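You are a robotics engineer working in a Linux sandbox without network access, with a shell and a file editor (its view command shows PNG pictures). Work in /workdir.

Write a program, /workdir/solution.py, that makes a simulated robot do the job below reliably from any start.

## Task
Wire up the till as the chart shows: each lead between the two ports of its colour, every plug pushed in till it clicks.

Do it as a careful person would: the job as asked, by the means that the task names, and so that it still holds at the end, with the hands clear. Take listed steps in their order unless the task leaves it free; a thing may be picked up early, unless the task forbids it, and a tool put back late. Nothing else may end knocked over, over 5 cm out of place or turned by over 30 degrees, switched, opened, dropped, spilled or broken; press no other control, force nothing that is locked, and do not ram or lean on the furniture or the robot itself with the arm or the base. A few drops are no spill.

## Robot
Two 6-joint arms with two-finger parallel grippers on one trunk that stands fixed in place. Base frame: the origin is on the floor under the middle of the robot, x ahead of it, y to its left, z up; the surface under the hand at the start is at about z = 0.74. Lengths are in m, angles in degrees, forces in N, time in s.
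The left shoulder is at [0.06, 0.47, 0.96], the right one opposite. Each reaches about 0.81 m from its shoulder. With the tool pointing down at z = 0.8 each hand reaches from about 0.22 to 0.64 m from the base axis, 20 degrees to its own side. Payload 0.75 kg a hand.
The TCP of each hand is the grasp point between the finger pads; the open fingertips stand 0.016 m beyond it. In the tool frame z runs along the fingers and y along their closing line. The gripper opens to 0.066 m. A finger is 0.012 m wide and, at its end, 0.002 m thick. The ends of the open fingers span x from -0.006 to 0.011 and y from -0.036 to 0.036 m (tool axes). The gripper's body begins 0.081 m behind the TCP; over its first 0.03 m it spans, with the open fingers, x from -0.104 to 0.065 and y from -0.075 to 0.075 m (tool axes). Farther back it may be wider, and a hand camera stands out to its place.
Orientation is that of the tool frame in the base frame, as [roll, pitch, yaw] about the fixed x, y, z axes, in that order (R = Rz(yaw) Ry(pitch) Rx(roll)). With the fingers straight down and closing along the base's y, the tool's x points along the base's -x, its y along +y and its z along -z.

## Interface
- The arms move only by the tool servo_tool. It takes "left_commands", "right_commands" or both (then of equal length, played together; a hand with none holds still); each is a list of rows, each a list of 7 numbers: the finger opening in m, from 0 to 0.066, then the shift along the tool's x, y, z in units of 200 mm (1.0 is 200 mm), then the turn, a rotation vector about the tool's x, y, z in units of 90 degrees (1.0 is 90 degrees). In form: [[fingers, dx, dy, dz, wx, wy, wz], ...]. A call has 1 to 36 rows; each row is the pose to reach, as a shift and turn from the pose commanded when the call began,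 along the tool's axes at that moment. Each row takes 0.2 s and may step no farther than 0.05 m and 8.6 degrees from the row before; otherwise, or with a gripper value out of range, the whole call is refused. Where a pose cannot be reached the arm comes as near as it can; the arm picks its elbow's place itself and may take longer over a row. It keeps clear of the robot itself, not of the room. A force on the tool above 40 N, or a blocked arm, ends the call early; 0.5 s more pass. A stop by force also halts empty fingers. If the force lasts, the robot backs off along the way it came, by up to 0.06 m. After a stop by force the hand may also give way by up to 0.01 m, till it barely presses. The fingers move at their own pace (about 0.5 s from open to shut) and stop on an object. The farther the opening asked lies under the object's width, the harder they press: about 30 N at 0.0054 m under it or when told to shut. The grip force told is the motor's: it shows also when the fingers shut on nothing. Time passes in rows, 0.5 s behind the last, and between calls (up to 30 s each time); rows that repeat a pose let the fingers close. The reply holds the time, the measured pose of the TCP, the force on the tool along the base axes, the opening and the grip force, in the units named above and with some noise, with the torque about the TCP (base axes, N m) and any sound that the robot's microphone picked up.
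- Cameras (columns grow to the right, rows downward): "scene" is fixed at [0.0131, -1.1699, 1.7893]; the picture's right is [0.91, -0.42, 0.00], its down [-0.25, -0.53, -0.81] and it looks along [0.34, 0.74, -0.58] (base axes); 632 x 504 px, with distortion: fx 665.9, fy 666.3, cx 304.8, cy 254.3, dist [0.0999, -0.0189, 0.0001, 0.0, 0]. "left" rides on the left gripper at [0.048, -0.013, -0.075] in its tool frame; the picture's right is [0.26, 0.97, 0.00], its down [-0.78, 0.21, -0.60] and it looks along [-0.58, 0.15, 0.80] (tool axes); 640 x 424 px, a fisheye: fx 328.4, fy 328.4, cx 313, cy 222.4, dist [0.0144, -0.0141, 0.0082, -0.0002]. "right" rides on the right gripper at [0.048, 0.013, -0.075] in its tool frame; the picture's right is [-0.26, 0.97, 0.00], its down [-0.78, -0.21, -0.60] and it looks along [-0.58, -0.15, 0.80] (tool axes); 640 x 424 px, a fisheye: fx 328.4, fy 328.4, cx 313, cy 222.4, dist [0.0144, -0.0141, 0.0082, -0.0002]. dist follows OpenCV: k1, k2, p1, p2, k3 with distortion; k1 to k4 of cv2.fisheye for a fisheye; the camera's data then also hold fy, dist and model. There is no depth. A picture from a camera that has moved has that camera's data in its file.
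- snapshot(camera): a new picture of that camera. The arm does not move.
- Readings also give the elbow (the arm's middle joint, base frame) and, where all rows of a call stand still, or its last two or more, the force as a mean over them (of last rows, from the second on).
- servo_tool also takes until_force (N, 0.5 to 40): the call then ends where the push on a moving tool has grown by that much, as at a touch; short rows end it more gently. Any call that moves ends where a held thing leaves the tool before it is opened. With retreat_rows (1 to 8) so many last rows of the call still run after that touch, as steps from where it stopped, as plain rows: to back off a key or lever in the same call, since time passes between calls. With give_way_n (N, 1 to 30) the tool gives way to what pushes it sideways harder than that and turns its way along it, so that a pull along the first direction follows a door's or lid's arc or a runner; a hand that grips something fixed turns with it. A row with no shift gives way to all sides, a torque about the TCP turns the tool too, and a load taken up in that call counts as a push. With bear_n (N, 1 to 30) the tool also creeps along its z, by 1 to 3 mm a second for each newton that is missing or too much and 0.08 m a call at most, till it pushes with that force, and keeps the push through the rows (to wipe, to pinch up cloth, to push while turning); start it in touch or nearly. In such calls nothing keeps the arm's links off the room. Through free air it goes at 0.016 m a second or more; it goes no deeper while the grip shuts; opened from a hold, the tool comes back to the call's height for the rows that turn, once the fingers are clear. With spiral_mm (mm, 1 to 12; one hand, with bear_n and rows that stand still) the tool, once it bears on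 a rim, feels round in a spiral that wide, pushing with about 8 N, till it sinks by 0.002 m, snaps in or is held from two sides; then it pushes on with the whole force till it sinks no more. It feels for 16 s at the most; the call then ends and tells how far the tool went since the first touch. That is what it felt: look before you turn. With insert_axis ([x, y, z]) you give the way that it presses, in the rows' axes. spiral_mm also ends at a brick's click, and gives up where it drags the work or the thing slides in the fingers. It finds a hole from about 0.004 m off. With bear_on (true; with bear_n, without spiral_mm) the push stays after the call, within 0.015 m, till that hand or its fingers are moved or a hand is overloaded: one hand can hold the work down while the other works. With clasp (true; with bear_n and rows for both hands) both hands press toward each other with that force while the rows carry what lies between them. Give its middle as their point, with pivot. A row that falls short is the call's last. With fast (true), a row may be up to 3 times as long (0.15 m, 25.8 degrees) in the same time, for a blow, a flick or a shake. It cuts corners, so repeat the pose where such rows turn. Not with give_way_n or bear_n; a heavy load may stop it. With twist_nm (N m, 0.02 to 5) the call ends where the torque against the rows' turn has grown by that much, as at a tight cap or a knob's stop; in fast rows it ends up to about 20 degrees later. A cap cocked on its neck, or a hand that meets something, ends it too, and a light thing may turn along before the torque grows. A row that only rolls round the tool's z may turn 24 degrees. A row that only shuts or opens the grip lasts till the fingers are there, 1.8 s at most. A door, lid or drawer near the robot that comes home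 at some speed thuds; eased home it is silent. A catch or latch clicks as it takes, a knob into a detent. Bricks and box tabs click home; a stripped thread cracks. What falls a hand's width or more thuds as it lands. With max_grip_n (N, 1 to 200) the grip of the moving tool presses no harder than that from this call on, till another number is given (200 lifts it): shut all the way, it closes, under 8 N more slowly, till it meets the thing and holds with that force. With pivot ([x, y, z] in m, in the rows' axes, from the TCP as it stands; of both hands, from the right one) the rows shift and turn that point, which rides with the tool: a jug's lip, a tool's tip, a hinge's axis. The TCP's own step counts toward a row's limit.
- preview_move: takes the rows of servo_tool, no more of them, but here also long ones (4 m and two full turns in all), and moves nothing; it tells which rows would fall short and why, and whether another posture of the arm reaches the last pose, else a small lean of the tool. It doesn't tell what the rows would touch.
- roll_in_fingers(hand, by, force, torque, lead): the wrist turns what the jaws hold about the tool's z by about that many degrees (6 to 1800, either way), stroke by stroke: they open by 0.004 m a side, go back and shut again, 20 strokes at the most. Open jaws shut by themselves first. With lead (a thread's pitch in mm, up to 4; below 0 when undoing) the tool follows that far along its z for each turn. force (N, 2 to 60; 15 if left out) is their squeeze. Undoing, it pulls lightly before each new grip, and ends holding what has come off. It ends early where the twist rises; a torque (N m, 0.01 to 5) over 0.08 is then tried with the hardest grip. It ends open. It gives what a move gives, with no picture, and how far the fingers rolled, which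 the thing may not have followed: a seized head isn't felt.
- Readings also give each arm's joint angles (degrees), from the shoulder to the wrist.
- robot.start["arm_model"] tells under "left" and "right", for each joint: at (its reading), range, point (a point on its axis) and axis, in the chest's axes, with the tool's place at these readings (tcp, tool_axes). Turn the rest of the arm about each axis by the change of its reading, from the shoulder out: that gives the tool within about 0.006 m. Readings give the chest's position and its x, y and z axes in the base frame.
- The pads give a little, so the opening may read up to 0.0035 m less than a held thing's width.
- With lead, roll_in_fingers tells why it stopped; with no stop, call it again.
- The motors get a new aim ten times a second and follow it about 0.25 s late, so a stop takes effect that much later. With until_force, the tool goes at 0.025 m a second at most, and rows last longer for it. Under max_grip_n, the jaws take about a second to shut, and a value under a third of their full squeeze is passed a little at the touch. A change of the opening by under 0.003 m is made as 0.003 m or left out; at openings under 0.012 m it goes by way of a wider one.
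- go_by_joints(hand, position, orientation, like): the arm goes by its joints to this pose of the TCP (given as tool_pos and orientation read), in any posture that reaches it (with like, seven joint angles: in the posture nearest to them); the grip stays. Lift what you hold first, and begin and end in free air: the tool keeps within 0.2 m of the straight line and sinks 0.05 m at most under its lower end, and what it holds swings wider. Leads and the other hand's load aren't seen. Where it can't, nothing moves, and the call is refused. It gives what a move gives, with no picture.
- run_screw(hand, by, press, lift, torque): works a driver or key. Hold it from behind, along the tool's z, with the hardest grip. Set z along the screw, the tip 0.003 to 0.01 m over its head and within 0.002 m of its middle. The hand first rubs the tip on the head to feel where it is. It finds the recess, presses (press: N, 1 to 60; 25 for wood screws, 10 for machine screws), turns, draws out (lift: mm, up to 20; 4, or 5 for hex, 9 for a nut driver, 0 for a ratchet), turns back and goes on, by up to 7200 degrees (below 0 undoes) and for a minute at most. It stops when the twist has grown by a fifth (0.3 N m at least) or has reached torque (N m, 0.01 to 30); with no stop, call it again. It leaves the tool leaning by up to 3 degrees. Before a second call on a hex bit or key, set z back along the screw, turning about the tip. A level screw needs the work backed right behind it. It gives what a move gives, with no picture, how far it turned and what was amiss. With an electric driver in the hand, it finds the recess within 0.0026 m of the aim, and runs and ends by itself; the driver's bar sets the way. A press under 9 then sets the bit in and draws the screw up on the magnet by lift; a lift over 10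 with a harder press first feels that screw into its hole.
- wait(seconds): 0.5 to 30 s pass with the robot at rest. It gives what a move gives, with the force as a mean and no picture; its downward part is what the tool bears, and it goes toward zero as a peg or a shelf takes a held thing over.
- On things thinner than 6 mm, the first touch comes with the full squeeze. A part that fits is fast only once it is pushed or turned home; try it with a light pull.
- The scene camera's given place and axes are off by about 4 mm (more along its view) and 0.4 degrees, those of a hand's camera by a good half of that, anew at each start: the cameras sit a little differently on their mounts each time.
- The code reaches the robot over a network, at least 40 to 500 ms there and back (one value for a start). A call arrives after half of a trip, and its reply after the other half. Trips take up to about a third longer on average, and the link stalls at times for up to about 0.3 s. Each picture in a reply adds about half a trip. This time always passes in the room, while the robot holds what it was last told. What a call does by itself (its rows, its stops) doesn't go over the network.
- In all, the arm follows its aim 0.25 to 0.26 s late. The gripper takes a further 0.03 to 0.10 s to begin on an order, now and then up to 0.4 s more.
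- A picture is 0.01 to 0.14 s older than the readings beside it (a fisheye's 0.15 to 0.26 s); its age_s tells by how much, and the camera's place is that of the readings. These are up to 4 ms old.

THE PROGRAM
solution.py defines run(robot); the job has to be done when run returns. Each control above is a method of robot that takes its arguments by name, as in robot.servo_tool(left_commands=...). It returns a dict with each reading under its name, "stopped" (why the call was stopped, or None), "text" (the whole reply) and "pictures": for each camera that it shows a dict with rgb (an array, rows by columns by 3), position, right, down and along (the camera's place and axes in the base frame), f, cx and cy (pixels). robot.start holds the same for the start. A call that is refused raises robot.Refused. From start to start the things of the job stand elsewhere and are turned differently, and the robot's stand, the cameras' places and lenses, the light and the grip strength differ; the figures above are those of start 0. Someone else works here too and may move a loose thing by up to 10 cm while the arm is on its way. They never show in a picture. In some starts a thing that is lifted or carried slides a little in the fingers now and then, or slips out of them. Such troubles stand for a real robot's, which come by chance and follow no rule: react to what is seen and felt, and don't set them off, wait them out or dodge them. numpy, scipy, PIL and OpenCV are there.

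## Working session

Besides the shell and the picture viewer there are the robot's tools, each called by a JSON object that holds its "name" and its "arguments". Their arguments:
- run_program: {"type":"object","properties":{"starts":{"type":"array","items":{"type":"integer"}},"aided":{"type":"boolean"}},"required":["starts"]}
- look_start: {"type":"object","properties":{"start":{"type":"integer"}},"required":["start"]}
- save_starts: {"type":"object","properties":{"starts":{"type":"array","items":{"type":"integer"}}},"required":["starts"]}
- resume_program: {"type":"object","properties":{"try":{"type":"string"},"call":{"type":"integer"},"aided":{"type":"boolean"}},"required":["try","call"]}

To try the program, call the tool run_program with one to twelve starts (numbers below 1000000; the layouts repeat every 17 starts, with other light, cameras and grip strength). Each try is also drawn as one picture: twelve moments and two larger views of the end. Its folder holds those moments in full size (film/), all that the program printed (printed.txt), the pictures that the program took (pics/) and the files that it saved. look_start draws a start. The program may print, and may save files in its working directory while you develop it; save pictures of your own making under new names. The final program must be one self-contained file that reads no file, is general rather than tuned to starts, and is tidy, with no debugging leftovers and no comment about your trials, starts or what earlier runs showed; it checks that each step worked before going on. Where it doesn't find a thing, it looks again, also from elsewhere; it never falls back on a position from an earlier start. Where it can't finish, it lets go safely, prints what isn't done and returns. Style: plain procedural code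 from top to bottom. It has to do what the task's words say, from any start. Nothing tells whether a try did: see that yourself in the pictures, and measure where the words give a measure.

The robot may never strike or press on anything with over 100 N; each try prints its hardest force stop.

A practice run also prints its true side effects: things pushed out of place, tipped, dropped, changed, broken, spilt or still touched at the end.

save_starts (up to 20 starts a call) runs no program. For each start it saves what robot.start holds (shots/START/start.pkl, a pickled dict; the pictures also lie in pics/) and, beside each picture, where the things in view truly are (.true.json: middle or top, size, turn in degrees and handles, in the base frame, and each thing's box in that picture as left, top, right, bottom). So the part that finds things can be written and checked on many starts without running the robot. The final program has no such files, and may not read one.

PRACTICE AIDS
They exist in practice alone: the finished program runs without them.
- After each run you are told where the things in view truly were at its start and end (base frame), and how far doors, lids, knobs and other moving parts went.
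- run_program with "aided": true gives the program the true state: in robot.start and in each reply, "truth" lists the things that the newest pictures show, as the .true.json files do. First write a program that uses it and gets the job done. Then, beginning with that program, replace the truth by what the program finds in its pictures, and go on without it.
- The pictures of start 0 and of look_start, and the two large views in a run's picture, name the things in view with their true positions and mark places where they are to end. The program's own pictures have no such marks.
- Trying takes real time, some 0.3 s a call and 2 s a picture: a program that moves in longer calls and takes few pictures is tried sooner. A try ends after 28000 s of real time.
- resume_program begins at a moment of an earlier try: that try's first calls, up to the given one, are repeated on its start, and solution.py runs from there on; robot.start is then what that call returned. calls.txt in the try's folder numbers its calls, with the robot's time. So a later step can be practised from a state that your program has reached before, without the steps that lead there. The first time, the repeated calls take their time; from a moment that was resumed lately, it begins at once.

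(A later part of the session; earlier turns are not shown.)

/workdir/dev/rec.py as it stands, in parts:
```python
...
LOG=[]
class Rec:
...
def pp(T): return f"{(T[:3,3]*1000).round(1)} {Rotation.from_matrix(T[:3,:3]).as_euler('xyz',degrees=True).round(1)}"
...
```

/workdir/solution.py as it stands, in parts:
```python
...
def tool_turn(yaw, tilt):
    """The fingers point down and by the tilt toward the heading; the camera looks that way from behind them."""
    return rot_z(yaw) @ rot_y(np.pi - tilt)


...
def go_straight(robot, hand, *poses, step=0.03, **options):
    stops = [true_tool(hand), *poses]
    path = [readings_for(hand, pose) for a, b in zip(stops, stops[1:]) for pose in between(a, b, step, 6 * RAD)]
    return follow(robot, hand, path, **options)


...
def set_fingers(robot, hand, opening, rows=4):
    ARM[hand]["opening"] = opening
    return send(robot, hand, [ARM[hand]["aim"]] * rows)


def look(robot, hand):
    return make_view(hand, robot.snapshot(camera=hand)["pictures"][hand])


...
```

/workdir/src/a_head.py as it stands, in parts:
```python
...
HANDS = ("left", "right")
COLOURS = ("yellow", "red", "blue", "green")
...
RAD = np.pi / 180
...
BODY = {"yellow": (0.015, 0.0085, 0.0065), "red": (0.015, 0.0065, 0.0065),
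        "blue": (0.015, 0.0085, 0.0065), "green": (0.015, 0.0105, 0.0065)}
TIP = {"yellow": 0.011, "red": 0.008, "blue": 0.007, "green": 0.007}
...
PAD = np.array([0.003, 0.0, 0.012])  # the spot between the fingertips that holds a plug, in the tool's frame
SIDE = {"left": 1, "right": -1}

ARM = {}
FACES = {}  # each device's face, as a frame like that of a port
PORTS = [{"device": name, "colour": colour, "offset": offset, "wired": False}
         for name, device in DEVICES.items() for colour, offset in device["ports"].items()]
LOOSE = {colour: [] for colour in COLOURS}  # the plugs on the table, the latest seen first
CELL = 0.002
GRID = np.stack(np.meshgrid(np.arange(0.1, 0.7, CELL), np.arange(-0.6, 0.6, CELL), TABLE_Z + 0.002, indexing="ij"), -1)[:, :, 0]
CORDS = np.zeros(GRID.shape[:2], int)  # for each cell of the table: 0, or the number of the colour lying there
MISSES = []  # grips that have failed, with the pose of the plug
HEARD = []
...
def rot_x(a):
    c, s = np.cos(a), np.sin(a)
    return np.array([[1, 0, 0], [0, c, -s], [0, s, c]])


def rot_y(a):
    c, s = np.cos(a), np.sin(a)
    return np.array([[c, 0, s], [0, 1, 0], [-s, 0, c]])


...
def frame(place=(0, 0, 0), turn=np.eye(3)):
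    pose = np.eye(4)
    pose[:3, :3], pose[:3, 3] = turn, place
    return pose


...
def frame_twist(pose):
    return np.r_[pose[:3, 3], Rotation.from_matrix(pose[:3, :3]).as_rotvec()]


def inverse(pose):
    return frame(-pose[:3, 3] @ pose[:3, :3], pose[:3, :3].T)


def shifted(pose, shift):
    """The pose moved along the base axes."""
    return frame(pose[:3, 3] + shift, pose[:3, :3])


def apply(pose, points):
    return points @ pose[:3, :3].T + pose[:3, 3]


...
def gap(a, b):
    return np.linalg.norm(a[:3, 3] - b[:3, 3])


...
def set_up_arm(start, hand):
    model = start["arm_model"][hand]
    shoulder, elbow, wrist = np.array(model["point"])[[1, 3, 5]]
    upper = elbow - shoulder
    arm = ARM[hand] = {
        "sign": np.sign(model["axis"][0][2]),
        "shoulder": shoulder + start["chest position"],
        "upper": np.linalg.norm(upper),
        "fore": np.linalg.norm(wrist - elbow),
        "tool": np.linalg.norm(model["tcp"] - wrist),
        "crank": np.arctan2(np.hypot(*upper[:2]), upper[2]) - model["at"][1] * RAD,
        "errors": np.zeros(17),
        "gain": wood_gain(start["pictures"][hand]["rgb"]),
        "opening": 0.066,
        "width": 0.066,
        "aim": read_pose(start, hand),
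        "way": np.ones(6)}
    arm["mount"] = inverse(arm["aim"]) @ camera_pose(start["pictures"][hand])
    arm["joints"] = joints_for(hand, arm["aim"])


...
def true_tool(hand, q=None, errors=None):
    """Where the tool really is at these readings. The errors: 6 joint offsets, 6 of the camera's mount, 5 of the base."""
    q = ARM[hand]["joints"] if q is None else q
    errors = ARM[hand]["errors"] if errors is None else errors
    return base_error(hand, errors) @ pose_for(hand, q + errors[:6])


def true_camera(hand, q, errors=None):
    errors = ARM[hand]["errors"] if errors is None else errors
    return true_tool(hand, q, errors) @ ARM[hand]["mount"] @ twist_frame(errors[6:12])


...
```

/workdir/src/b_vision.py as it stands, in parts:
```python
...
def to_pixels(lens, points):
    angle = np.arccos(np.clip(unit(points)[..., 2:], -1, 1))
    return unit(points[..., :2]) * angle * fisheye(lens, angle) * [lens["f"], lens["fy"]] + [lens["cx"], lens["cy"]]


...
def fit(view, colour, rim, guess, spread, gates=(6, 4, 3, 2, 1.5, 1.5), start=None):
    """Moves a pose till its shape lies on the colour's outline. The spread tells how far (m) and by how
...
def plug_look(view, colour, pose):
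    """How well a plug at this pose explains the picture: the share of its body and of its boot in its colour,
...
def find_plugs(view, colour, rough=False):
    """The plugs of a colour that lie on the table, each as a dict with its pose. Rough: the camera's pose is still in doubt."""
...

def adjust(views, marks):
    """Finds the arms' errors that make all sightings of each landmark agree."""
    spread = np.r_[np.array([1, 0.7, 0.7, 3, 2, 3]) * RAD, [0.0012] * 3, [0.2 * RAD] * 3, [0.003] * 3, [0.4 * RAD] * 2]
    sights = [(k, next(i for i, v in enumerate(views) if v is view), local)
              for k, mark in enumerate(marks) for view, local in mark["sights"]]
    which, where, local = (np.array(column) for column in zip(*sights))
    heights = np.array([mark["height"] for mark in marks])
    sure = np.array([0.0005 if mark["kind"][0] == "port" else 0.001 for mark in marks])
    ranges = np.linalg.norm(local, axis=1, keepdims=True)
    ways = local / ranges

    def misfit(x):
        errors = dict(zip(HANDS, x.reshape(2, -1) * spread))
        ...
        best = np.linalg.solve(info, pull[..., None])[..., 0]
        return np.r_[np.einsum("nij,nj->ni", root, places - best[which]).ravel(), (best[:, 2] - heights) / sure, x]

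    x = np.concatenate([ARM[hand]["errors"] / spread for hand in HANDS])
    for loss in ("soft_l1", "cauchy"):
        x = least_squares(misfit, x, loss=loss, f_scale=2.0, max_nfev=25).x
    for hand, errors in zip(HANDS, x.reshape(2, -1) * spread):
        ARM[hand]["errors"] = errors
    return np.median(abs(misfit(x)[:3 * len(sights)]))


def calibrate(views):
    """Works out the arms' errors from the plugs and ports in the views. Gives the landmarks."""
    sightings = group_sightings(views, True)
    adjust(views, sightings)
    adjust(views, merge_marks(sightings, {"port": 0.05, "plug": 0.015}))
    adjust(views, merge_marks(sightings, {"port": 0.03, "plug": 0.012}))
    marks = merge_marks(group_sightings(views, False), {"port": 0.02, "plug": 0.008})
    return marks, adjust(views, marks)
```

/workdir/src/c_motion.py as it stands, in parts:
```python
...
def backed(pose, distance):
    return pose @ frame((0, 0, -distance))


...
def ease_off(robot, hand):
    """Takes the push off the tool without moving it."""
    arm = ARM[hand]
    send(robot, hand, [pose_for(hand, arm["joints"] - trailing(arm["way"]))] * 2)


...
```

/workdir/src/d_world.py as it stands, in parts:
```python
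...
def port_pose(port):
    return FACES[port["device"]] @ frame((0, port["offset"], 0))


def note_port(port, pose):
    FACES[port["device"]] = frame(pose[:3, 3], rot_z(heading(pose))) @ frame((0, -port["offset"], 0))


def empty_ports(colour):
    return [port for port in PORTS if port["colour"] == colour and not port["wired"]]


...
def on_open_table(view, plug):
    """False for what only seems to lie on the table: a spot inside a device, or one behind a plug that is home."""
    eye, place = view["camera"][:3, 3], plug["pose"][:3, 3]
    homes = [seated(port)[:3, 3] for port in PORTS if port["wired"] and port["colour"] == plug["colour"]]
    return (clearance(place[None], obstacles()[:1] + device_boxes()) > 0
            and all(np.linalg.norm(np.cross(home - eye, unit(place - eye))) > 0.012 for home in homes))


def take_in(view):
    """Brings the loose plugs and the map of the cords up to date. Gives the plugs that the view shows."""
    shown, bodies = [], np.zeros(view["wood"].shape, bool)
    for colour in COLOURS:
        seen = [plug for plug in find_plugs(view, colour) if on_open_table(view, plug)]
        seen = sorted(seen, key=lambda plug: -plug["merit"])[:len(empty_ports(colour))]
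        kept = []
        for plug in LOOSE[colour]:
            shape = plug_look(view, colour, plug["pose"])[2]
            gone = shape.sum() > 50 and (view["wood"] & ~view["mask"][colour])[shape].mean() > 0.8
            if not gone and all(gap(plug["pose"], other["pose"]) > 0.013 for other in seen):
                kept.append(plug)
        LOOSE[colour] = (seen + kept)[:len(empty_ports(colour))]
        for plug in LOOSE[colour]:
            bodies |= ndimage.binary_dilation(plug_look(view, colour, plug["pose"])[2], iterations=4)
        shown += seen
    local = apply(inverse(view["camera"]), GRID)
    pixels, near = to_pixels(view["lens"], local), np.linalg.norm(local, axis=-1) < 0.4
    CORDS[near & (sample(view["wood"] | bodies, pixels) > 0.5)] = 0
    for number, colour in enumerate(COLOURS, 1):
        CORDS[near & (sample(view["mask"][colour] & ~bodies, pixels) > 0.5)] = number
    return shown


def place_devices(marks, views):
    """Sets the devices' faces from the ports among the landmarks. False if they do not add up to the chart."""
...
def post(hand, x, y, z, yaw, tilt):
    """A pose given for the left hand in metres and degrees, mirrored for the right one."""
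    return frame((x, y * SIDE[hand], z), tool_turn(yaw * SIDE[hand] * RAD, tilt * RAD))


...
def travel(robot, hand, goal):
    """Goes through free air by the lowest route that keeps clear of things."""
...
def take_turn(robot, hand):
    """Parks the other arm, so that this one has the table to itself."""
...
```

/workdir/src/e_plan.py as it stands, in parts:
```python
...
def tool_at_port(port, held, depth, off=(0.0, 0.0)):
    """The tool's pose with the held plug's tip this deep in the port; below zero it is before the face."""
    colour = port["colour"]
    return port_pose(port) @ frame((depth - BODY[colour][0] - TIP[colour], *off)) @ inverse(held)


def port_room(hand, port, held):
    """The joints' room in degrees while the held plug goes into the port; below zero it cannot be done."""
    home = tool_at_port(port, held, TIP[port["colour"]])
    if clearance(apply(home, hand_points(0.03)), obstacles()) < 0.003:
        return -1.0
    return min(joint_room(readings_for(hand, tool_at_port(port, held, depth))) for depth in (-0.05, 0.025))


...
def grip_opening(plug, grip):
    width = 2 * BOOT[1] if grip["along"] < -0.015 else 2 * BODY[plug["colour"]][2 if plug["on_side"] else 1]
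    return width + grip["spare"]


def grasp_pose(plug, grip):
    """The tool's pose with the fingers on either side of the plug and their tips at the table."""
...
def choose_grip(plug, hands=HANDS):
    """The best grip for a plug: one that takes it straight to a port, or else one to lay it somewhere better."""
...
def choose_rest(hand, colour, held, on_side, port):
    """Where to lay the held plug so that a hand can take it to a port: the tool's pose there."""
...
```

View /workdir/out/a.png

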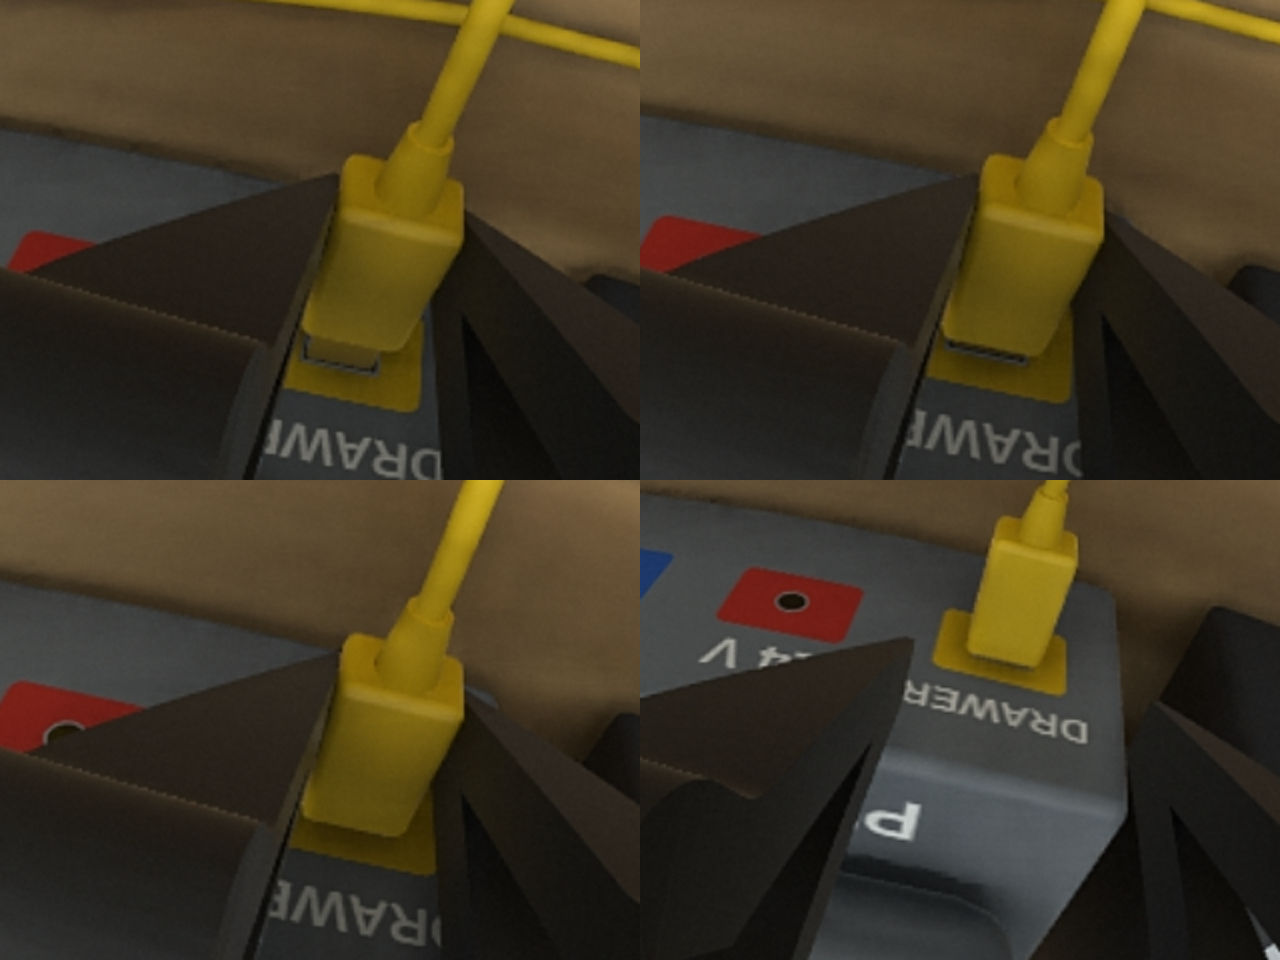

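```bash
cd /workdir && cat > src/f_act.py <<'E'
# ---------------------------------------------------------------- looking for things

def view_from(robot, hand, place):
    take_turn(robot, hand)
    travel(robot, hand, post(hand, *place))
    return look(robot, hand)


def survey(robot):
    """Looks over the table with both hands' cameras, learns the arms' errors and finds the devices and the plugs."""
    views = []
    for places in (POSTS[:6], POSTS[6:]):
        views += [view_from(robot, hand, place) for hand in HANDS[::-1] for place in places]
        marks = calibrate(views)
        if place_devices(marks, views):
            for view in views:
                take_in(view)
            return
    raise RuntimeError("the eight ports were not all found")


def search(robot, colour):
    """Looks from one post after another, near the colour's cord first, till one of its loose plugs shows."""
    cord = GRID[CORDS == COLOURS.index(colour) + 1]
    middle = np.median(cord, axis=0) if len(cord) else np.zeros(3)
    for hand, place in sorted(itertools.product(HANDS, POSTS), key=lambda p: gap(post(p[0], *p[1]), frame(middle))):
        take_in(view_from(robot, hand, place))
        if LOOSE[colour]:
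            return
    raise RuntimeError(f"no loose {colour} plug was found")


def forget(plug):
    LOOSE[plug["colour"]] = [p for p in LOOSE[plug["colour"]] if gap(p["pose"], plug["pose"]) > 0.013]


def sight(robot, hand, plug):
    """The plug as a new picture shows it."""
    view, colour = look(robot, hand), plug["colour"]
    seen = [p for p in take_in(view) if p["colour"] == colour and gap(p["pose"], plug["pose"]) < 0.02]
    if seen:
        return min(seen, key=lambda p: gap(p["pose"], plug["pose"]))
    pose, rim = fit(view, colour, plug_rim, plug["pose"], (0.003, 0.003, 0.003, 3, 3, 3), (10, 7, 4, 3, 2, 1.5))
    if rim > 0.045 and plug_look(view, colour, pose)[0] > 0.55:
        return dict(plug, pose=pose)
    forget(plug)
    raise RuntimeError(f"the {colour} plug is not where it was")


def squared(held, on_side):
    """A plug's pose in the tool's frame as shut fingers leave it: in the middle, with its sides along the pads."""
    pitch = np.arctan2(held[2, 0], -held[0, 0])
    return frame(held[:3, 3] * [1, 0, 1], tool_turn(0, pitch).T @ rot_x(on_side * np.pi / 2))


def check_load(view):
    """Measures how the held plug sits in the fingers. False if the picture does not show that clearly."""
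    arm = ARM[view["hand"]]
    load, tool, fits = arm["load"], true_tool(view["hand"], view["joints"]), []
    spread = np.array([0.003, 0.002, 0.003, 0.5, 5, 0.5])[[0, 2, 1, 3, 5, 4] if load["on_side"] else range(6)]
    for pitch, x, z in itertools.product((0, -12, 12, -25, 25, -40, 40), (0, -0.004, 0.004), (0, 0.004, -0.004)):
        slid = frame(PAD + [x, 0, z], rot_y(pitch * RAD)) @ frame(-PAD) @ squared(load["pose"], load["on_side"])
        pose, rim = fit(view, load["colour"], plug_rim, tool @ slid, spread)
        body, boot, _ = plug_look(view, load["colour"], pose)
        fits.append((rim + 0.03 * body + 0.02 * boot, pose))
        if fits[0][0] > 0.095:
            break
    merit, pose = max(fits, key=lambda f: f[0])
    if merit > 0.075:
        load["pose"] = inverse(tool) @ pose
    return merit > 0.075


def check_port(view, port):
    """Measures where the port is. False if the picture does not show it near its place."""
    fits = []
    for x, y in itertools.product((0, 0.006, -0.006), (0, 0.004, -0.004, 0.008, -0.008)):
        guess = port_pose(port) @ frame((x, y, 0))
        fits.append(fit(view, port["colour"], plate_rim, guess, (0.005, 0.005, 0.002, 0.3, 0.3, 2)))
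        if fits[0][1] > 0.08:
            break
    pose, rim = max(fits, key=lambda f: f[1])
    if rim > 0.05:
        note_port(port, pose)
    return rim > 0.05


# ---------------------------------------------------------------- handling a plug

def pick(robot, plug, grip):
    """Takes the plug off the table; the arm's load then tells how it is held."""
    hand, colour = grip["hand"], plug["colour"]
    arm = ARM[hand]
    take_turn(robot, hand)
    arm["opening"] = grip_opening(plug, grip)
    travel(robot, hand, backed(grasp_pose(plug, grip), 0.07))
    MISSES.append((plug["pose"], grip))
    plug = sight(robot, hand, plug)
    MISSES.pop()
    grip = choose_grip(plug, [hand])
    if grip is None:
        raise RuntimeError(f"the {hand} hand cannot take the {colour} plug")
    MISSES.append((plug["pose"], grip))
    arm["opening"] = grip_opening(plug, grip)
    if abs(frame_twist(inverse(true_tool(hand)) @ backed(grasp_pose(plug, grip), 0.07)) / np.repeat([0.015, 0.2], 3)).max() > 1:
        travel(robot, hand, backed(grasp_pose(plug, grip), 0.07))
    go_straight(robot, hand, backed(grasp_pose(plug, grip), 0.022))
    plug = sight(robot, hand, plug)
    pose = grasp_pose(plug, grip)
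    go_straight(robot, hand, backed(pose, 0.012), backed(pose, 0.004), step=0.006)
    for _ in range(3):
        nudge(robot, hand, pose)
        if abs(apply(inverse(pose), true_tool(hand)[:3, 3]) / [0.002, 0.0015, 0.001]).max() < 1:
            break
    set_fingers(robot, hand, 0.0)
    flat, edgewise = (abs(arm["width"] + 0.001 - 2 * half) < 0.0018 for half in BODY[colour][1:])
    by_boot = grip["along"] < -0.015 and 0.004 < arm["width"] < 0.011
    if not (flat or edgewise or by_boot):
        let_go(robot, hand, arm["opening"] + grip_opening(plug, grip))
        raise RuntimeError(f"the fingers did not shut on the {colour} plug alone")
    MISSES.pop()
    forget(plug)
    on_side = plug["on_side"] if by_boot else not flat
    arm["load"] = {"colour": colour, "on_side": on_side, "port": grip["port"], "firm": not by_boot,
                   "pose": squared(inverse(true_tool(hand)) @ plug["pose"], on_side)}
    go_straight(robot, hand, shifted(true_tool(hand), (0, 0, 0.055)))
    arm["load"]["firm"] &= check_load(look(robot, hand))


def let_go(robot, hand, opening):
    """Opens the fingers, draws them back and looks at what they have left."""
    ease_off(robot, hand)
    ARM[hand]["load"] = None
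    set_fingers(robot, hand, opening)
    go_straight(robot, hand, backed(true_tool(hand), 0.065))
    view = look(robot, hand)
    take_in(view)
    return view


def lay_down(robot, hand):
    """Lays the held plug flat on the table, where it is easy to take to its port."""
    arm = ARM[hand]
    load = arm["load"]
    rest = choose_rest(hand, load["colour"], load["pose"], load["on_side"], load["port"])
    if rest is None:
        raise RuntimeError(f"there is no place to lay the {load['colour']} plug")
    travel(robot, hand, shifted(rest, (0, 0, 0.045)))
    go_straight(robot, hand, shifted(rest, (0, 0, 0.003)), step=0.012)
    nudge(robot, hand, rest)
    let_go(robot, hand, max(arm["width"], 2 * BODY[load["colour"]][1]) + 0.012)


def ports_in_reach(hand):
    """The empty ports that the held plug can go into, held as it is; the one it is meant for comes first."""
    load = ARM[hand]["load"]
    if not load["firm"] or load["on_side"] or load["pose"][0, 0] > -0.55 or load["pose"][2, 0] < 0.05:
        return []
    ports = [port for port in empty_ports(load["colour"]) if port_room(hand, port, load["pose"]) > -1]
    return sorted(ports, key=lambda port: port is not load["port"])


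def tip_in_port(hand, port):
    """Where the held plug's tip is in the port's frame."""
    plug = inverse(port_pose(port)) @ true_tool(hand) @ ARM[hand]["load"]["pose"]
    return plug[:3, 3] + plug[:3, 0] * (BODY[port["colour"]][0] + TIP[port["colour"]])


def line_up(robot, hand, port, off):
    """Brings the plug up before the port, measuring both anew on the way. False if it has to be taken anew."""
    load = ARM[hand]["load"]
    travel(robot, hand, tool_at_port(port, load["pose"], -0.05, off + [0, 0.004]))
    for depth, above in ((-0.034, 0.002), (-0.019, 0.001)):
        go_straight(robot, hand, tool_at_port(port, load["pose"], depth, off + [0, above]), step=0.008)
        view = look(robot, hand)
        load["firm"] = check_load(view)
        if not any(other is port for other in ports_in_reach(hand)):
            return False
        if not check_port(view, port):
            raise RuntimeError(f"the {port['colour']} port of the {port['device']} is not where it was")
    return True


def push_home(robot, hand, port, off):
    """Creeps along the port's axis and keeps the tip on it while the joints give. True at the click."""
    arm, axes = ARM[hand], port_pose(port)[:3, :3]
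    free = arm["force"]
    HEARD.clear()
    for _ in range(60):
        tip = tip_in_port(hand, port)
        if tip[0] < -0.001:
            free = arm["force"]
        push = (free - arm["force"]) @ axes[:, 0]
        if (push > 7 and tip[0] < 0.003) or push > 32 or tip[0] > TIP[port["colour"]] + 0.013:
            return False
        if tip[0] < -0.004:
            depth = tip[0] + (0.005 if tip[0] < -0.011 else 0.0025)
            nudge(robot, hand, tool_at_port(port, arm["load"]["pose"], depth, off + 0.3 * (tip[1:] - off)))
        else:
            nudge(robot, hand, shifted(true_tool(hand), axes @ [0.0015, *0.7 * (off - tip[1:])]))
        if any("snap" in sound for sound in HEARD):
            return True
    return False


def follow_device(hand, port):
    """A device that has slid before the plug is where the plug's front now is."""
    beyond = tip_in_port(hand, port)[0] - TIP[port["colour"]]
    note_port(port, port_pose(port) @ frame((max(beyond, 0), 0, 0)))


def plug_in(robot, hand, port):
    """Puts the held plug into the port, or backs away with it if that fails."""
    arm = ARM[hand]
    for _ in range(4):
        off = np.array(AIM_OFFSETS[port["tries"] % len(AIM_OFFSETS)])
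        if not line_up(robot, hand, port, off):
            return
        port["tries"] += 1
        clicked = push_home(robot, hand, port, off)
        ease_off(robot, hand)
        follow_device(hand, port)
        if clicked:
            port["wired"] = True
            let_go(robot, hand, arm["width"] + 0.011)
            return
        go_straight(robot, hand, shifted(true_tool(hand), -0.035 * port_pose(port)[:3, 0]), step=0.005)


E
cat > src/g_main.py <<'E'
# ---------------------------------------------------------------- the job

def next_plug(robot, rounds):
    """The plug to take next, and the grip for it: easy ones first, and a lead that is begun before the others."""
    open_colours = [colour for colour in COLOURS if empty_ports(colour)]
    ranks = {colour: 2.5 * len(empty_ports(colour)) + 0.5 * ORDER.index(colour) + 2 * max(0, rounds[colour] - 4)
             for colour in open_colours}
    first = min(ranks, key=ranks.get)
    if not LOOSE[first]:
        rounds[first] += 1
        search(robot, first)
    choices = [(ranks[colour] + grip["cost"], plug, grip) for colour in open_colours for plug in LOOSE[colour]
               for grip in [choose_grip(plug)] if grip]
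    if not choices:
        LOOSE[first].clear()
        raise RuntimeError("no plug can be taken")
    return min(choices, key=lambda choice: choice[0])[1:]


def empty_hands(robot):
    """After a mishap: a plug that is still held is laid down, and both hands come up clear of things."""
    for hand, arm in ARM.items():
        if arm["load"] and arm["width"] < 0.003:
            arm["load"] = None
        if true_tool(hand)[2, 3] < 0.8:
            ease_off(robot, hand)
            if not arm["load"] and arm["opening"] == 0:
                set_fingers(robot, hand, arm["width"] + 0.012)
            way = -0.03 * (true_tool(hand) @ arm["load"]["pose"])[:3, 0] if arm["load"] else np.zeros(3)
            go_straight(robot, hand, shifted(true_tool(hand), way), backed(shifted(true_tool(hand), way), 0.04))
        if arm["load"]:
            lay_down(robot, hand)
        arm["opening"] = max(arm["opening"], 0.03)


def wire_up(robot):
    rounds = dict.fromkeys(COLOURS, 0)
    for _ in range(40):
        if all(port["wired"] for port in PORTS):
            return
        try:
            empty_hands(robot)
            plug, grip = next_plug(robot, rounds)
            rounds[plug["colour"]] += 1
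            pick(robot, plug, grip)
            for port in ports_in_reach(grip["hand"])[:1]:
                plug_in(robot, grip["hand"], port)
        except (RuntimeError, robot.Refused) as trouble:
            print(f"Trying again: {trouble}.")


def job(robot):
    for hand in HANDS:
        set_up_arm(robot.start, hand)
    try:
        survey(robot)
        wire_up(robot)
    except (RuntimeError, robot.Refused) as trouble:
        print(f"Giving up: {trouble}.")
    try:
        empty_hands(robot)
        for hand in HANDS:
            take_turn(robot, hand)
    except (RuntimeError, robot.Refused) as trouble:
        print(f"The hands could not be cleared: {trouble}.")
    for port in PORTS:
        if not port["wired"]:
            print(f"Not done: the {port['colour']} port of the {port['device']} has no plug.")
E
python - <<'E'
import re
p='/workdir/src/a_head.py'; s=open(p).read()
s=s.replace('''SIDE = {"left": 1, "right": -1}
''','''SIDE = {"left": 1, "right": -1}
ORDER = ("yellow", "green", "red", "blue")

# Where the left hand looks from (x, y, z, heading, tilt); the right hand's posts are their mirror images.
POSTS = [(0.28, 0.03, 0.96, 0, -10), (0.31, 0.02, 0.88, -10, 20), (0.33, -0.02, 0.93, 60, 0),
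         (0.33, 0.28, 0.93, -60, 0), (0.31, 0.28, 0.88, 10, 20), (0.28, 0.25, 0.96, 0, -10),
         (0.3, 0.15, 0.9, 0, 25), (0.3, 0.36, 0.92, 20, 10), (0.26, 0.15, 0.93, 30, -20), (0.33, 0.14, 0.9, -30, 0)]
# Where the tip is aimed across a port, try after try.
AIM_OFFSETS = [(0, 0), (0, 0), (0, 0.0012), (0, -0.0012), (0.0012, 0), (-0.0012, 0), (0, 0.0022), (0, -0.0022)]
''')
s=s.replace('''"offset": offset, "wired": False}''','''"offset": offset, "wired": False, "tries": 0}''')
s=s.replace('''        "width": 0.066,
''','''        "width": 0.066,
        "load": None,
''')
open(p,'w').write(s)
p='/workdir/src/b_vision.py'; s=open(p).read()
s=s.replace('''    return marks, adjust(views, marks)
''','''    adjust(views, marks)
    for view in views:
        view["camera"] = true_camera(view["hand"], view["joints"])
    return marks
''')
s=s.replace('''    return np.median(abs(misfit(x)[:3 * len(sights)]))
''','')
open(p,'w').write(s)
p='/workdir/src/f_act.py'; s=open(p).read()
s=s.replace('let_go(robot, hand, arm["opening"] + grip_opening(plug, grip))','let_go(robot, hand, max(arm["width"] + 0.008, grip_opening(plug, grip)))')
open(p,'w').write(s)
E
cat > dev/trace.py <<'E'
# ---- development only: tracing
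def state(): return copy.deepcopy(dict(ARM=ARM,FACES=FACES,PORTS=PORTS,LOOSE=LOOSE,MISSES=MISSES))
_keep=Rec.keep
def _keep2(s,name,kw,r):
    d=_keep(s,name,kw,r); d.pop('arm'); d['state']=state()
    for p in d['pictures'].values():
        if 'rgb' in p: p['png']=cv2.imencode('.png',np.ascontiguousarray(p.pop('rgb')))[1]
    if name=='snapshot': d['cords']=np.uint8(CORDS)
    if r.get('stopped') or 'reach' in r.get('text','') or r.get('heard'): print(f'   [{len(LOG)}] !! stopped={r.get("stopped")} heard={r.get("heard")}',[l for l in r['text'].split('\n') if 'reach' in l or 'measured one' in l][:2])
    return d
Rec.keep=_keep2
def gs(g): return None if g is None else f"{g['hand']} t{g['tilt']} l{g['lean']} {'REV ' if g['reverse'] else ''}a{g['along']*1000:.0f} s{g['spare']*1000:.0f} -> {g['port'] and g['port']['device']} {g['cost']:.1f}"
def ps(p): return f"{p['colour']}{' SIDE' if p['on_side'] else ''} {pp(p['pose'])}"
def hs(hand):
    l=ARM[hand]['load']
    return None if not l else f"{(l['pose'][:3,3]*1000).round(1)} tilt {np.degrees(np.arctan2(l['pose'][2,0],-l['pose'][0,0])):.1f} side {l['on_side']} firm {l['firm']} w {ARM[hand]['width']}"
def truth(key):
    for d in LOG[::-1]:
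        if d['pictures']: return [(t['centre'],t.get('yaw'),t.get('tilt')) for t in d.get('truth',[]) if key in t['name']]
def trace(name,before=None,after=None):
    f=globals()[name]
    def g(*a,**k):
        if before: print(f'[{len(LOG)-1}] t={LOG[-1]["time_s"]} {name}',before(*a,**k))
        r=f(*a,**k)
        if after: print(f'[{len(LOG)-1}]    {name} ->',after(r,*a,**k))
        return r
    globals()[name]=g
def errs(): return ' | '.join(f"{h} {(e[:6]/RAD).round(1)} {(e[6:9]*1000).round(1)} {(e[9:12]/RAD).round(2)} {(e[12:15]*1000).round(1)} {(e[15:]/RAD).round(2)}" for h in HANDS for e in [ARM[h]['errors']])
trace('survey',None,lambda r,*a: errs()+'\n'+'\n'.join(f'      {n} {pp(f)}' for n,f in FACES.items())+'\n'+'\n'.join('      '+ps(p) for v in LOOSE.values() for p in v))
trace('search',lambda r,c:c)
trace('pick',lambda r,p,g:ps(p)+' '+gs(g),lambda x,r,p,g:hs(g['hand']))
trace('sight',None,lambda x,r,h,p:f"{ps(x)} rim {x['rim']:.3f} {truth(p['colour']+' plug') or ''}")
trace('grasp_pose') if 0 else None
trace('check_load',None,lambda x,v:f"{x} {hs(v['hand'])}")
trace('check_port',None,lambda x,v,p:f"{x} {pp(port_pose(p))} tip {(tip_in_port(v['hand'],p)*1000).round(1) if ARM[v['hand']]['load'] else ''}")
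trace('lay_down',lambda r,h:hs(h),lambda x,r,h:[ps(p) for v in LOOSE.values() for p in v])
trace('plug_in',lambda r,h,p:f"{h} {p['device']} {p['colour']} room {port_room(h,p,ARM[h]['load']['pose']):.0f}",lambda x,r,h,p:p['wired'])
_push=push_home; _nudge=nudge
def push_home(robot,hand,port,*a):
    global nudge
    rec=[]; ax=port_pose(port)[:3,:3]; F0=[ARM[hand]['force']]
    def n(*a,**k):
        _nudge(*a,**k); t=tip_in_port(hand,port)
        if t[0]<-0.001: F0[0]=ARM[hand]['force']
        f=(F0[0]-ARM[hand]['force'])@ax
        rec.append('%.1f,%.1f,%.1f'%tuple(t*1000)+('(%.0f,%.0f,%.0f)'%tuple(f) if t[0]>=-0.001 else ''))
    nudge=n
    try: r=_push(robot,hand,port,*a)
    finally: nudge=_nudge; print(f'[{len(LOG)-1}]    PUSH',port['device'],port['colour'],hand,a,' '.join(rec))
    return r
def restore(path,call):
    L=pickle.load(open(path+'/log.pkl','rb')); S=L[call+1]['state']
    ARM.update(S['ARM']); FACES.update(S['FACES']); LOOSE.update(S['LOOSE']); MISSES[:]=S['MISSES']; PORTS[:]=S['PORTS']
    CORDS[:]=[d['cords'] for d in L[:call+2] if 'cords' in d][-1]
E
cat > dev/full.py <<'E'
def main(robot): job(robot)
E
cat > dev/build.sh <<'E'
#!/bin/bash
# dev/build.sh experiment
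cd /workdir; cat src/[a-h]_*.py dev/rec.py dev/trace.py dev/$1.py > solution.py; python -m py_compile solution.py && wc -l solution.py
E
dev/build.sh full; python -m pyflakes solution.py 2>&1 | head
```

```text
1336 solution.py
python3.13: No module named pyflakes
```

{"name": "run_program", "arguments": {"starts": [0], "aided": true}}

```text
start 0: the program ran to its end; ended at 70 s after 26 calls; force stops 0; side effects: none; picture: runs/011_start0/film.png
truly, at the start (base frame, m): yellow lead middle [0.45, 0.235, 0.743]; yellow plug middle [0.405, 0.101, 0.746], turned 164.0 degrees; yellow plug middle [0.451, 0.087, 0.746], turned 164.0 degrees; red lead middle [0.376, 0.342, 0.743]; red plug middle [0.338, 0.202, 0.746], turned 174.0 degrees; red plug middle [0.386, 0.197, 0.746], turned 175.0 degrees; blue lead middle [0.28, -0.233, 0.743]; blue plug middle [0.259, -0.089, 0.746], turned -1.0 degrees; blue plug middle [0.307, -0.09, 0.746], turned -1.0 degrees; green lead middle [0.364, -0.125, 0.743]; green plug middle [0.276, -0.01, 0.746], turned 26.0 degrees; green plug middle [0.319, 0.011, 0.746], turned 26.0 degrees; receipt printer middle [0.582, 0.152, 0.807], turned -90.0 degrees; till computer middle [0.619, -0.083, 0.868], turned -90.0 degrees
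truly, at the end (base frame, m): yellow lead middle [0.45, 0.235, 0.743]; yellow plug middle [0.405, 0.101, 0.746], turned 164.0 degrees; yellow plug middle [0.451, 0.087, 0.746], turned 164.0 degrees; red lead middle [0.376, 0.342, 0.743]; red plug middle [0.338, 0.202, 0.746], turned 174.0 degrees; red plug middle [0.386, 0.197, 0.746], turned 175.0 degrees; blue lead middle [0.28, -0.233, 0.743]; blue plug middle [0.259, -0.089, 0.746], turned -1.0 degrees; blue plug middle [0.307, -0.09, 0.746], turned -1.0 degrees; green lead middle [0.364, -0.125, 0.743]; green plug middle [0.276, -0.01, 0.746], turned 26.0 degrees; green plug middle [0.319, 0.011, 0.746], turned 26.0 degrees; receipt printer middle [0.582, 0.152, 0.807], turned -90.0 degrees; counter scale middle [0.572, -0.367, 0.788], turned -115.0 degrees; cash drawer middle [0.638, 0.382, 0.785], turned -91.0 degrees
[26]    survey -> left [-1.6 -0.2 -0.   4.9 -0.5 -1. ] [-1.2 -0.6  3.6] [ 0.05 -0.06 -0.01] [ 0.2  1.7 -1.2] [-0.19 -0.09] | right [-0.7  0.  -0.2  1.3  0.1  2.2] [-0.6  0.4  0.2] [-0.09  0.    0.03] [-0.2 -1.7  0.4] [-0.09  0.  ]
      cash drawer [500.4 382.2 785.3] [ 0.   0.  -1.5]
      printer [495.6 149.2 785.3] [0.  0.  0.5]
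      till [520.7 -86.7 785.3] [0.  0.  0.2]
      scale [ 484.1 -327.8  785.3] [  0.    0.  -26.1]
      yellow [453.6  86.9 747.8] [   2.1    0.7 -105.7]
      yellow [407.7 100.1 747.5] [   2.4    1.  -105.3]
      red [341.3 199.1 746.1] [  3.   -0.  -94.8]
      red [389.  194.5 746.2] [  0.3   0.8 -94.9]
      blue [ 261.1 -100.6  746.5] [-0.2 -1.7 88.5]
      blue [ 309.6 -101.   746.6] [-3.1 -1.9 88.9]
      green [323.6   3.3 744.4] [ -0.2 -11.3 115.7]
      green [279.9 -19.2 744. ] [  5.6  -8.2 114.7]
Traceback (most recent call last):
  File "solution.py", line 1279, in run
    try: main(Rec(robot))
         ~~~~^^^^^^^^^^^^
  File "solution.py", line 1336, in main
    def main(robot): job(robot)
                     ~~~^^^^^^^
  File "solution.py", line 1245, in job
    wire_up(robot)
    ~~~~~~~^^^^^^^
  File "solution.py", line 1233, in wire_up
    pick(robot, plug, grip)
    ~~~~^^^^^^^^^^^^^^^^^^^
  File "solution.py", line 1304, in g
    if before: print(f'[{len(LOG)-1}] t={LOG[-1]["time_s"]} {name}',before(*a,**k))
                                         ~~~~~~~^^^^^^^^^^
KeyError: 'time_s'
```

```bash
cd /workdir && python - <<'E'
p='/workdir/src/d_world.py'; s=open(p).read()
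old=s[s.index('        seen = [plug for plug in find_plugs(view, colour) if on_open_table(view, plug)]'):s.index('        for plug in LOOSE[colour]:\n            bodies')]
new='''        seen = [plug for plug in find_plugs(view, colour) if on_open_table(view, plug)]
        seen.sort(key=lambda plug: -plug["merit"])
        known = [plug for plug in LOOSE[colour] if not is_gone(view, plug)]
        LOOSE[colour] = []
        for plug in [plug for plug in seen if gap(plug["pose"], view["camera"]) < 0.31] + known + seen:
            apart = all(gap(plug["pose"], other["pose"]) > 0.013 for other in LOOSE[colour])
            if apart and len(LOOSE[colour]) < len(empty_ports(colour)):
                LOOSE[colour].append(plug)
'''
s=s.replace(old,new)
s=s.replace('''def take_in(view):''','''def is_gone(view, plug):
    """Whether a near view shows bare table where the plug was."""
    shape = plug_look(view, plug["colour"], plug["pose"])[2]
    bare = view["wood"] & ~view["mask"][plug["colour"]]
    return gap(plug["pose"], view["camera"]) < 0.31 and shape.sum() > 50 and bare[shape].mean() > 0.8


def take_in(view):''')
s=s.replace('near = to_pixels(view["lens"], local), np.linalg.norm(local, axis=-1) < 0.4','near = to_pixels(view["lens"], local), np.linalg.norm(local, axis=-1) < 0.31')
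open(p,'w').write(s)
p='/workdir/dev/trace.py'; s=open(p).read()
s=s.replace('''t={LOG[-1]["time_s"]}''','''t={now()}''').replace('def truth(key):','''def now(): return [d['time_s'] for d in LOG if 'time_s' in d][-1]
def truth(key):''')
open(p,'w').write(s)
E
dev/build.sh full
```

```text
1343 solution.py
```

{"name": "run_program", "arguments": {"starts": [0], "aided": true}}

```text
start 0: the program ran to its end; ended at 3263 s after 1522 calls; force stops 6, the hardest at 40 N; side effects: none; picture: runs/012_start0/film.png
truly, at the start (base frame, m): yellow lead middle [0.45, 0.235, 0.743]; yellow plug middle [0.405, 0.101, 0.746], turned 164.0 degrees; yellow plug middle [0.451, 0.087, 0.746], turned 164.0 degrees; red lead middle [0.376, 0.342, 0.743]; red plug middle [0.338, 0.202, 0.746], turned 174.0 degrees; red plug middle [0.386, 0.197, 0.746], turned 175.0 degrees; blue lead middle [0.28, -0.233, 0.743]; blue plug middle [0.259, -0.089, 0.746], turned -1.0 degrees; blue plug middle [0.307, -0.09, 0.746], turned -1.0 degrees; green lead middle [0.364, -0.125, 0.743]; green plug middle [0.276, -0.01, 0.746], turned 26.0 degrees; green plug middle [0.319, 0.011, 0.746], turned 26.0 degrees; receipt printer middle [0.582, 0.152, 0.807], turned -90.0 degrees; till computer middle [0.619, -0.083, 0.868], turned -90.0 degrees
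truly, at the end (base frame, m): yellow lead middle [0.412, 0.294, 0.754]; yellow plug middle [0.487, 0.216, 0.785], turned -96.0 degrees; yellow plug middle [0.477, 0.298, 0.785], turned -91.0 degrees; red lead middle [0.263, 0.174, 0.744]; red plug middle [0.315, 0.039, 0.746], turned -151.0 degrees; red plug middle [0.325, 0.049, 0.748], turned -146.0 degrees; blue lead middle [0.335, 0.033, 0.752]; blue plug middle [0.417, 0.165, 0.746], turned -69.0 degrees; blue plug middle [0.502, -0.013, 0.784], turned -92.0 degrees; green lead middle [0.421, -0.224, 0.79]; green plug middle [0.503, -0.153, 0.785], turned -93.0 degrees; green plug middle [0.514, -0.293, 0.786], turned -114.0 degrees; counter scale middle [0.594, -0.393, 0.788], turned -116.0 degrees; cash drawer middle [0.637, 0.381, 0.785], turned -91.0 degrees
4.8  61.1 748.1] [ -1.9   0.7 -50. ]', 'red [333.6  51.9 748.2] [  1.1  -0.4 -47.1]', 'blue [419.7 162.6 746.9] [-0.4 -1.3 18.4]']
[1483] t=3180.0 pick blue [419.7 162.6 746.9] [-0.4 -1.3 18.4] left t25 l0 a-4 s14 -> printer 0.0
[1485]    sight -> blue [420.1 162.9 746.8] [ 0.9 -1.6 18.5] rim 0.082 [([0.417, 0.164, 0.746], -72.0, 90), ([0.502, -0.013, 0.784], -92.0, 91)]
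[1487]    sight -> blue [420.5 163.2 746.6] [ 1.6 -2.4 18.6] rim 0.080 [([0.417, 0.164, 0.746], -72.0, 90), ([0.502, -0.013, 0.784], -92.0, 91)]
[1492]    check_load -> True [-1.1  0.9 14. ] tilt 23.0 side False firm True w 0.016
[1492]    pick -> [-1.1  0.9 14. ] tilt 23.0 side False firm True w 0.016
[1492] t=3199.4 plug_in left printer blue room 21
[1495]    check_load -> True [-2.   1.2 14.4] tilt 15.8 side False firm True w 0.016
[1495]    check_port -> False [514.3 106.7 786.8] [ 0.   0.  -4.6] tip [-33.9  -1.    4.3]
Trying again: the blue port of the printer is not where it was.
[1495] t=3204.8 lay_down [-2.   1.2 14.4] tilt 15.8 side False firm True w 0.016
[1502]    lay_down -> ['red [344.8  61.1 748.1] [ -1.9   0.7 -50. ]', 'red [333.6  51.9 748.2] [  1.1  -0.4 -47.1]', 'blue [420.4 163.9 747.1] [-1.  -0.7 20.4]']
[1502] t=3217.9 pick blue [420.4 163.9 747.1] [-1.  -0.7 20.4] left t25 l0 a-4 s14 -> printer 0.0
[1504]    sight -> blue [420.5 164.2 746.4] [ 1.  -1.7 20.7] rim 0.082 [([0.417, 0.166, 0.746], -70.0, 90), ([0.502, -0.013, 0.784], -92.0, 92)]
[1506]    sight -> blue [420.7 164.4 746.8] [ 1.5 -2.2 20.7] rim 0.078 [([0.417, 0.166, 0.746], -70.0, 90), ([0.502, -0.013, 0.784], -92.0, 92)]
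[1511]    check_load -> True [-1.8  1.  14.4] tilt 22.2 side False firm True w 0.016
[1511]    pick -> [-1.8  1.  14.4] tilt 22.2 side False firm True w 0.016
[1511] t=3237.4 plug_in left printer blue room 21
[1514]    check_load -> True [-2.3  1.1 14.5] tilt 17.0 side False firm True w 0.016
[1514]    check_port -> False [514.3 106.7 786.8] [ 0.   0.  -4.6] tip [-33.1   0.4   3.2]
Trying again: the blue port of the printer is not where it was.
[1514] t=3242.9 lay_down [-2.3  1.1 14.5] tilt 17.0 side False firm True w 0.016
[1521]    lay_down -> ['red [344.8  61.1 748.1] [ -1.9   0.7 -50. ]', 'red [333.6  51.9 748.2] [  1.1  -0.4 -47.1]', 'blue [420.4 163.4 746.6] [-1.8 -1.9 20.4]']
Not done: the yellow port of the cash drawer has no plug.
Not done: the red port of the printer has no plug.
Not done: the blue port of the printer has no plug.
Not done: the red port of the till has no plug.
```

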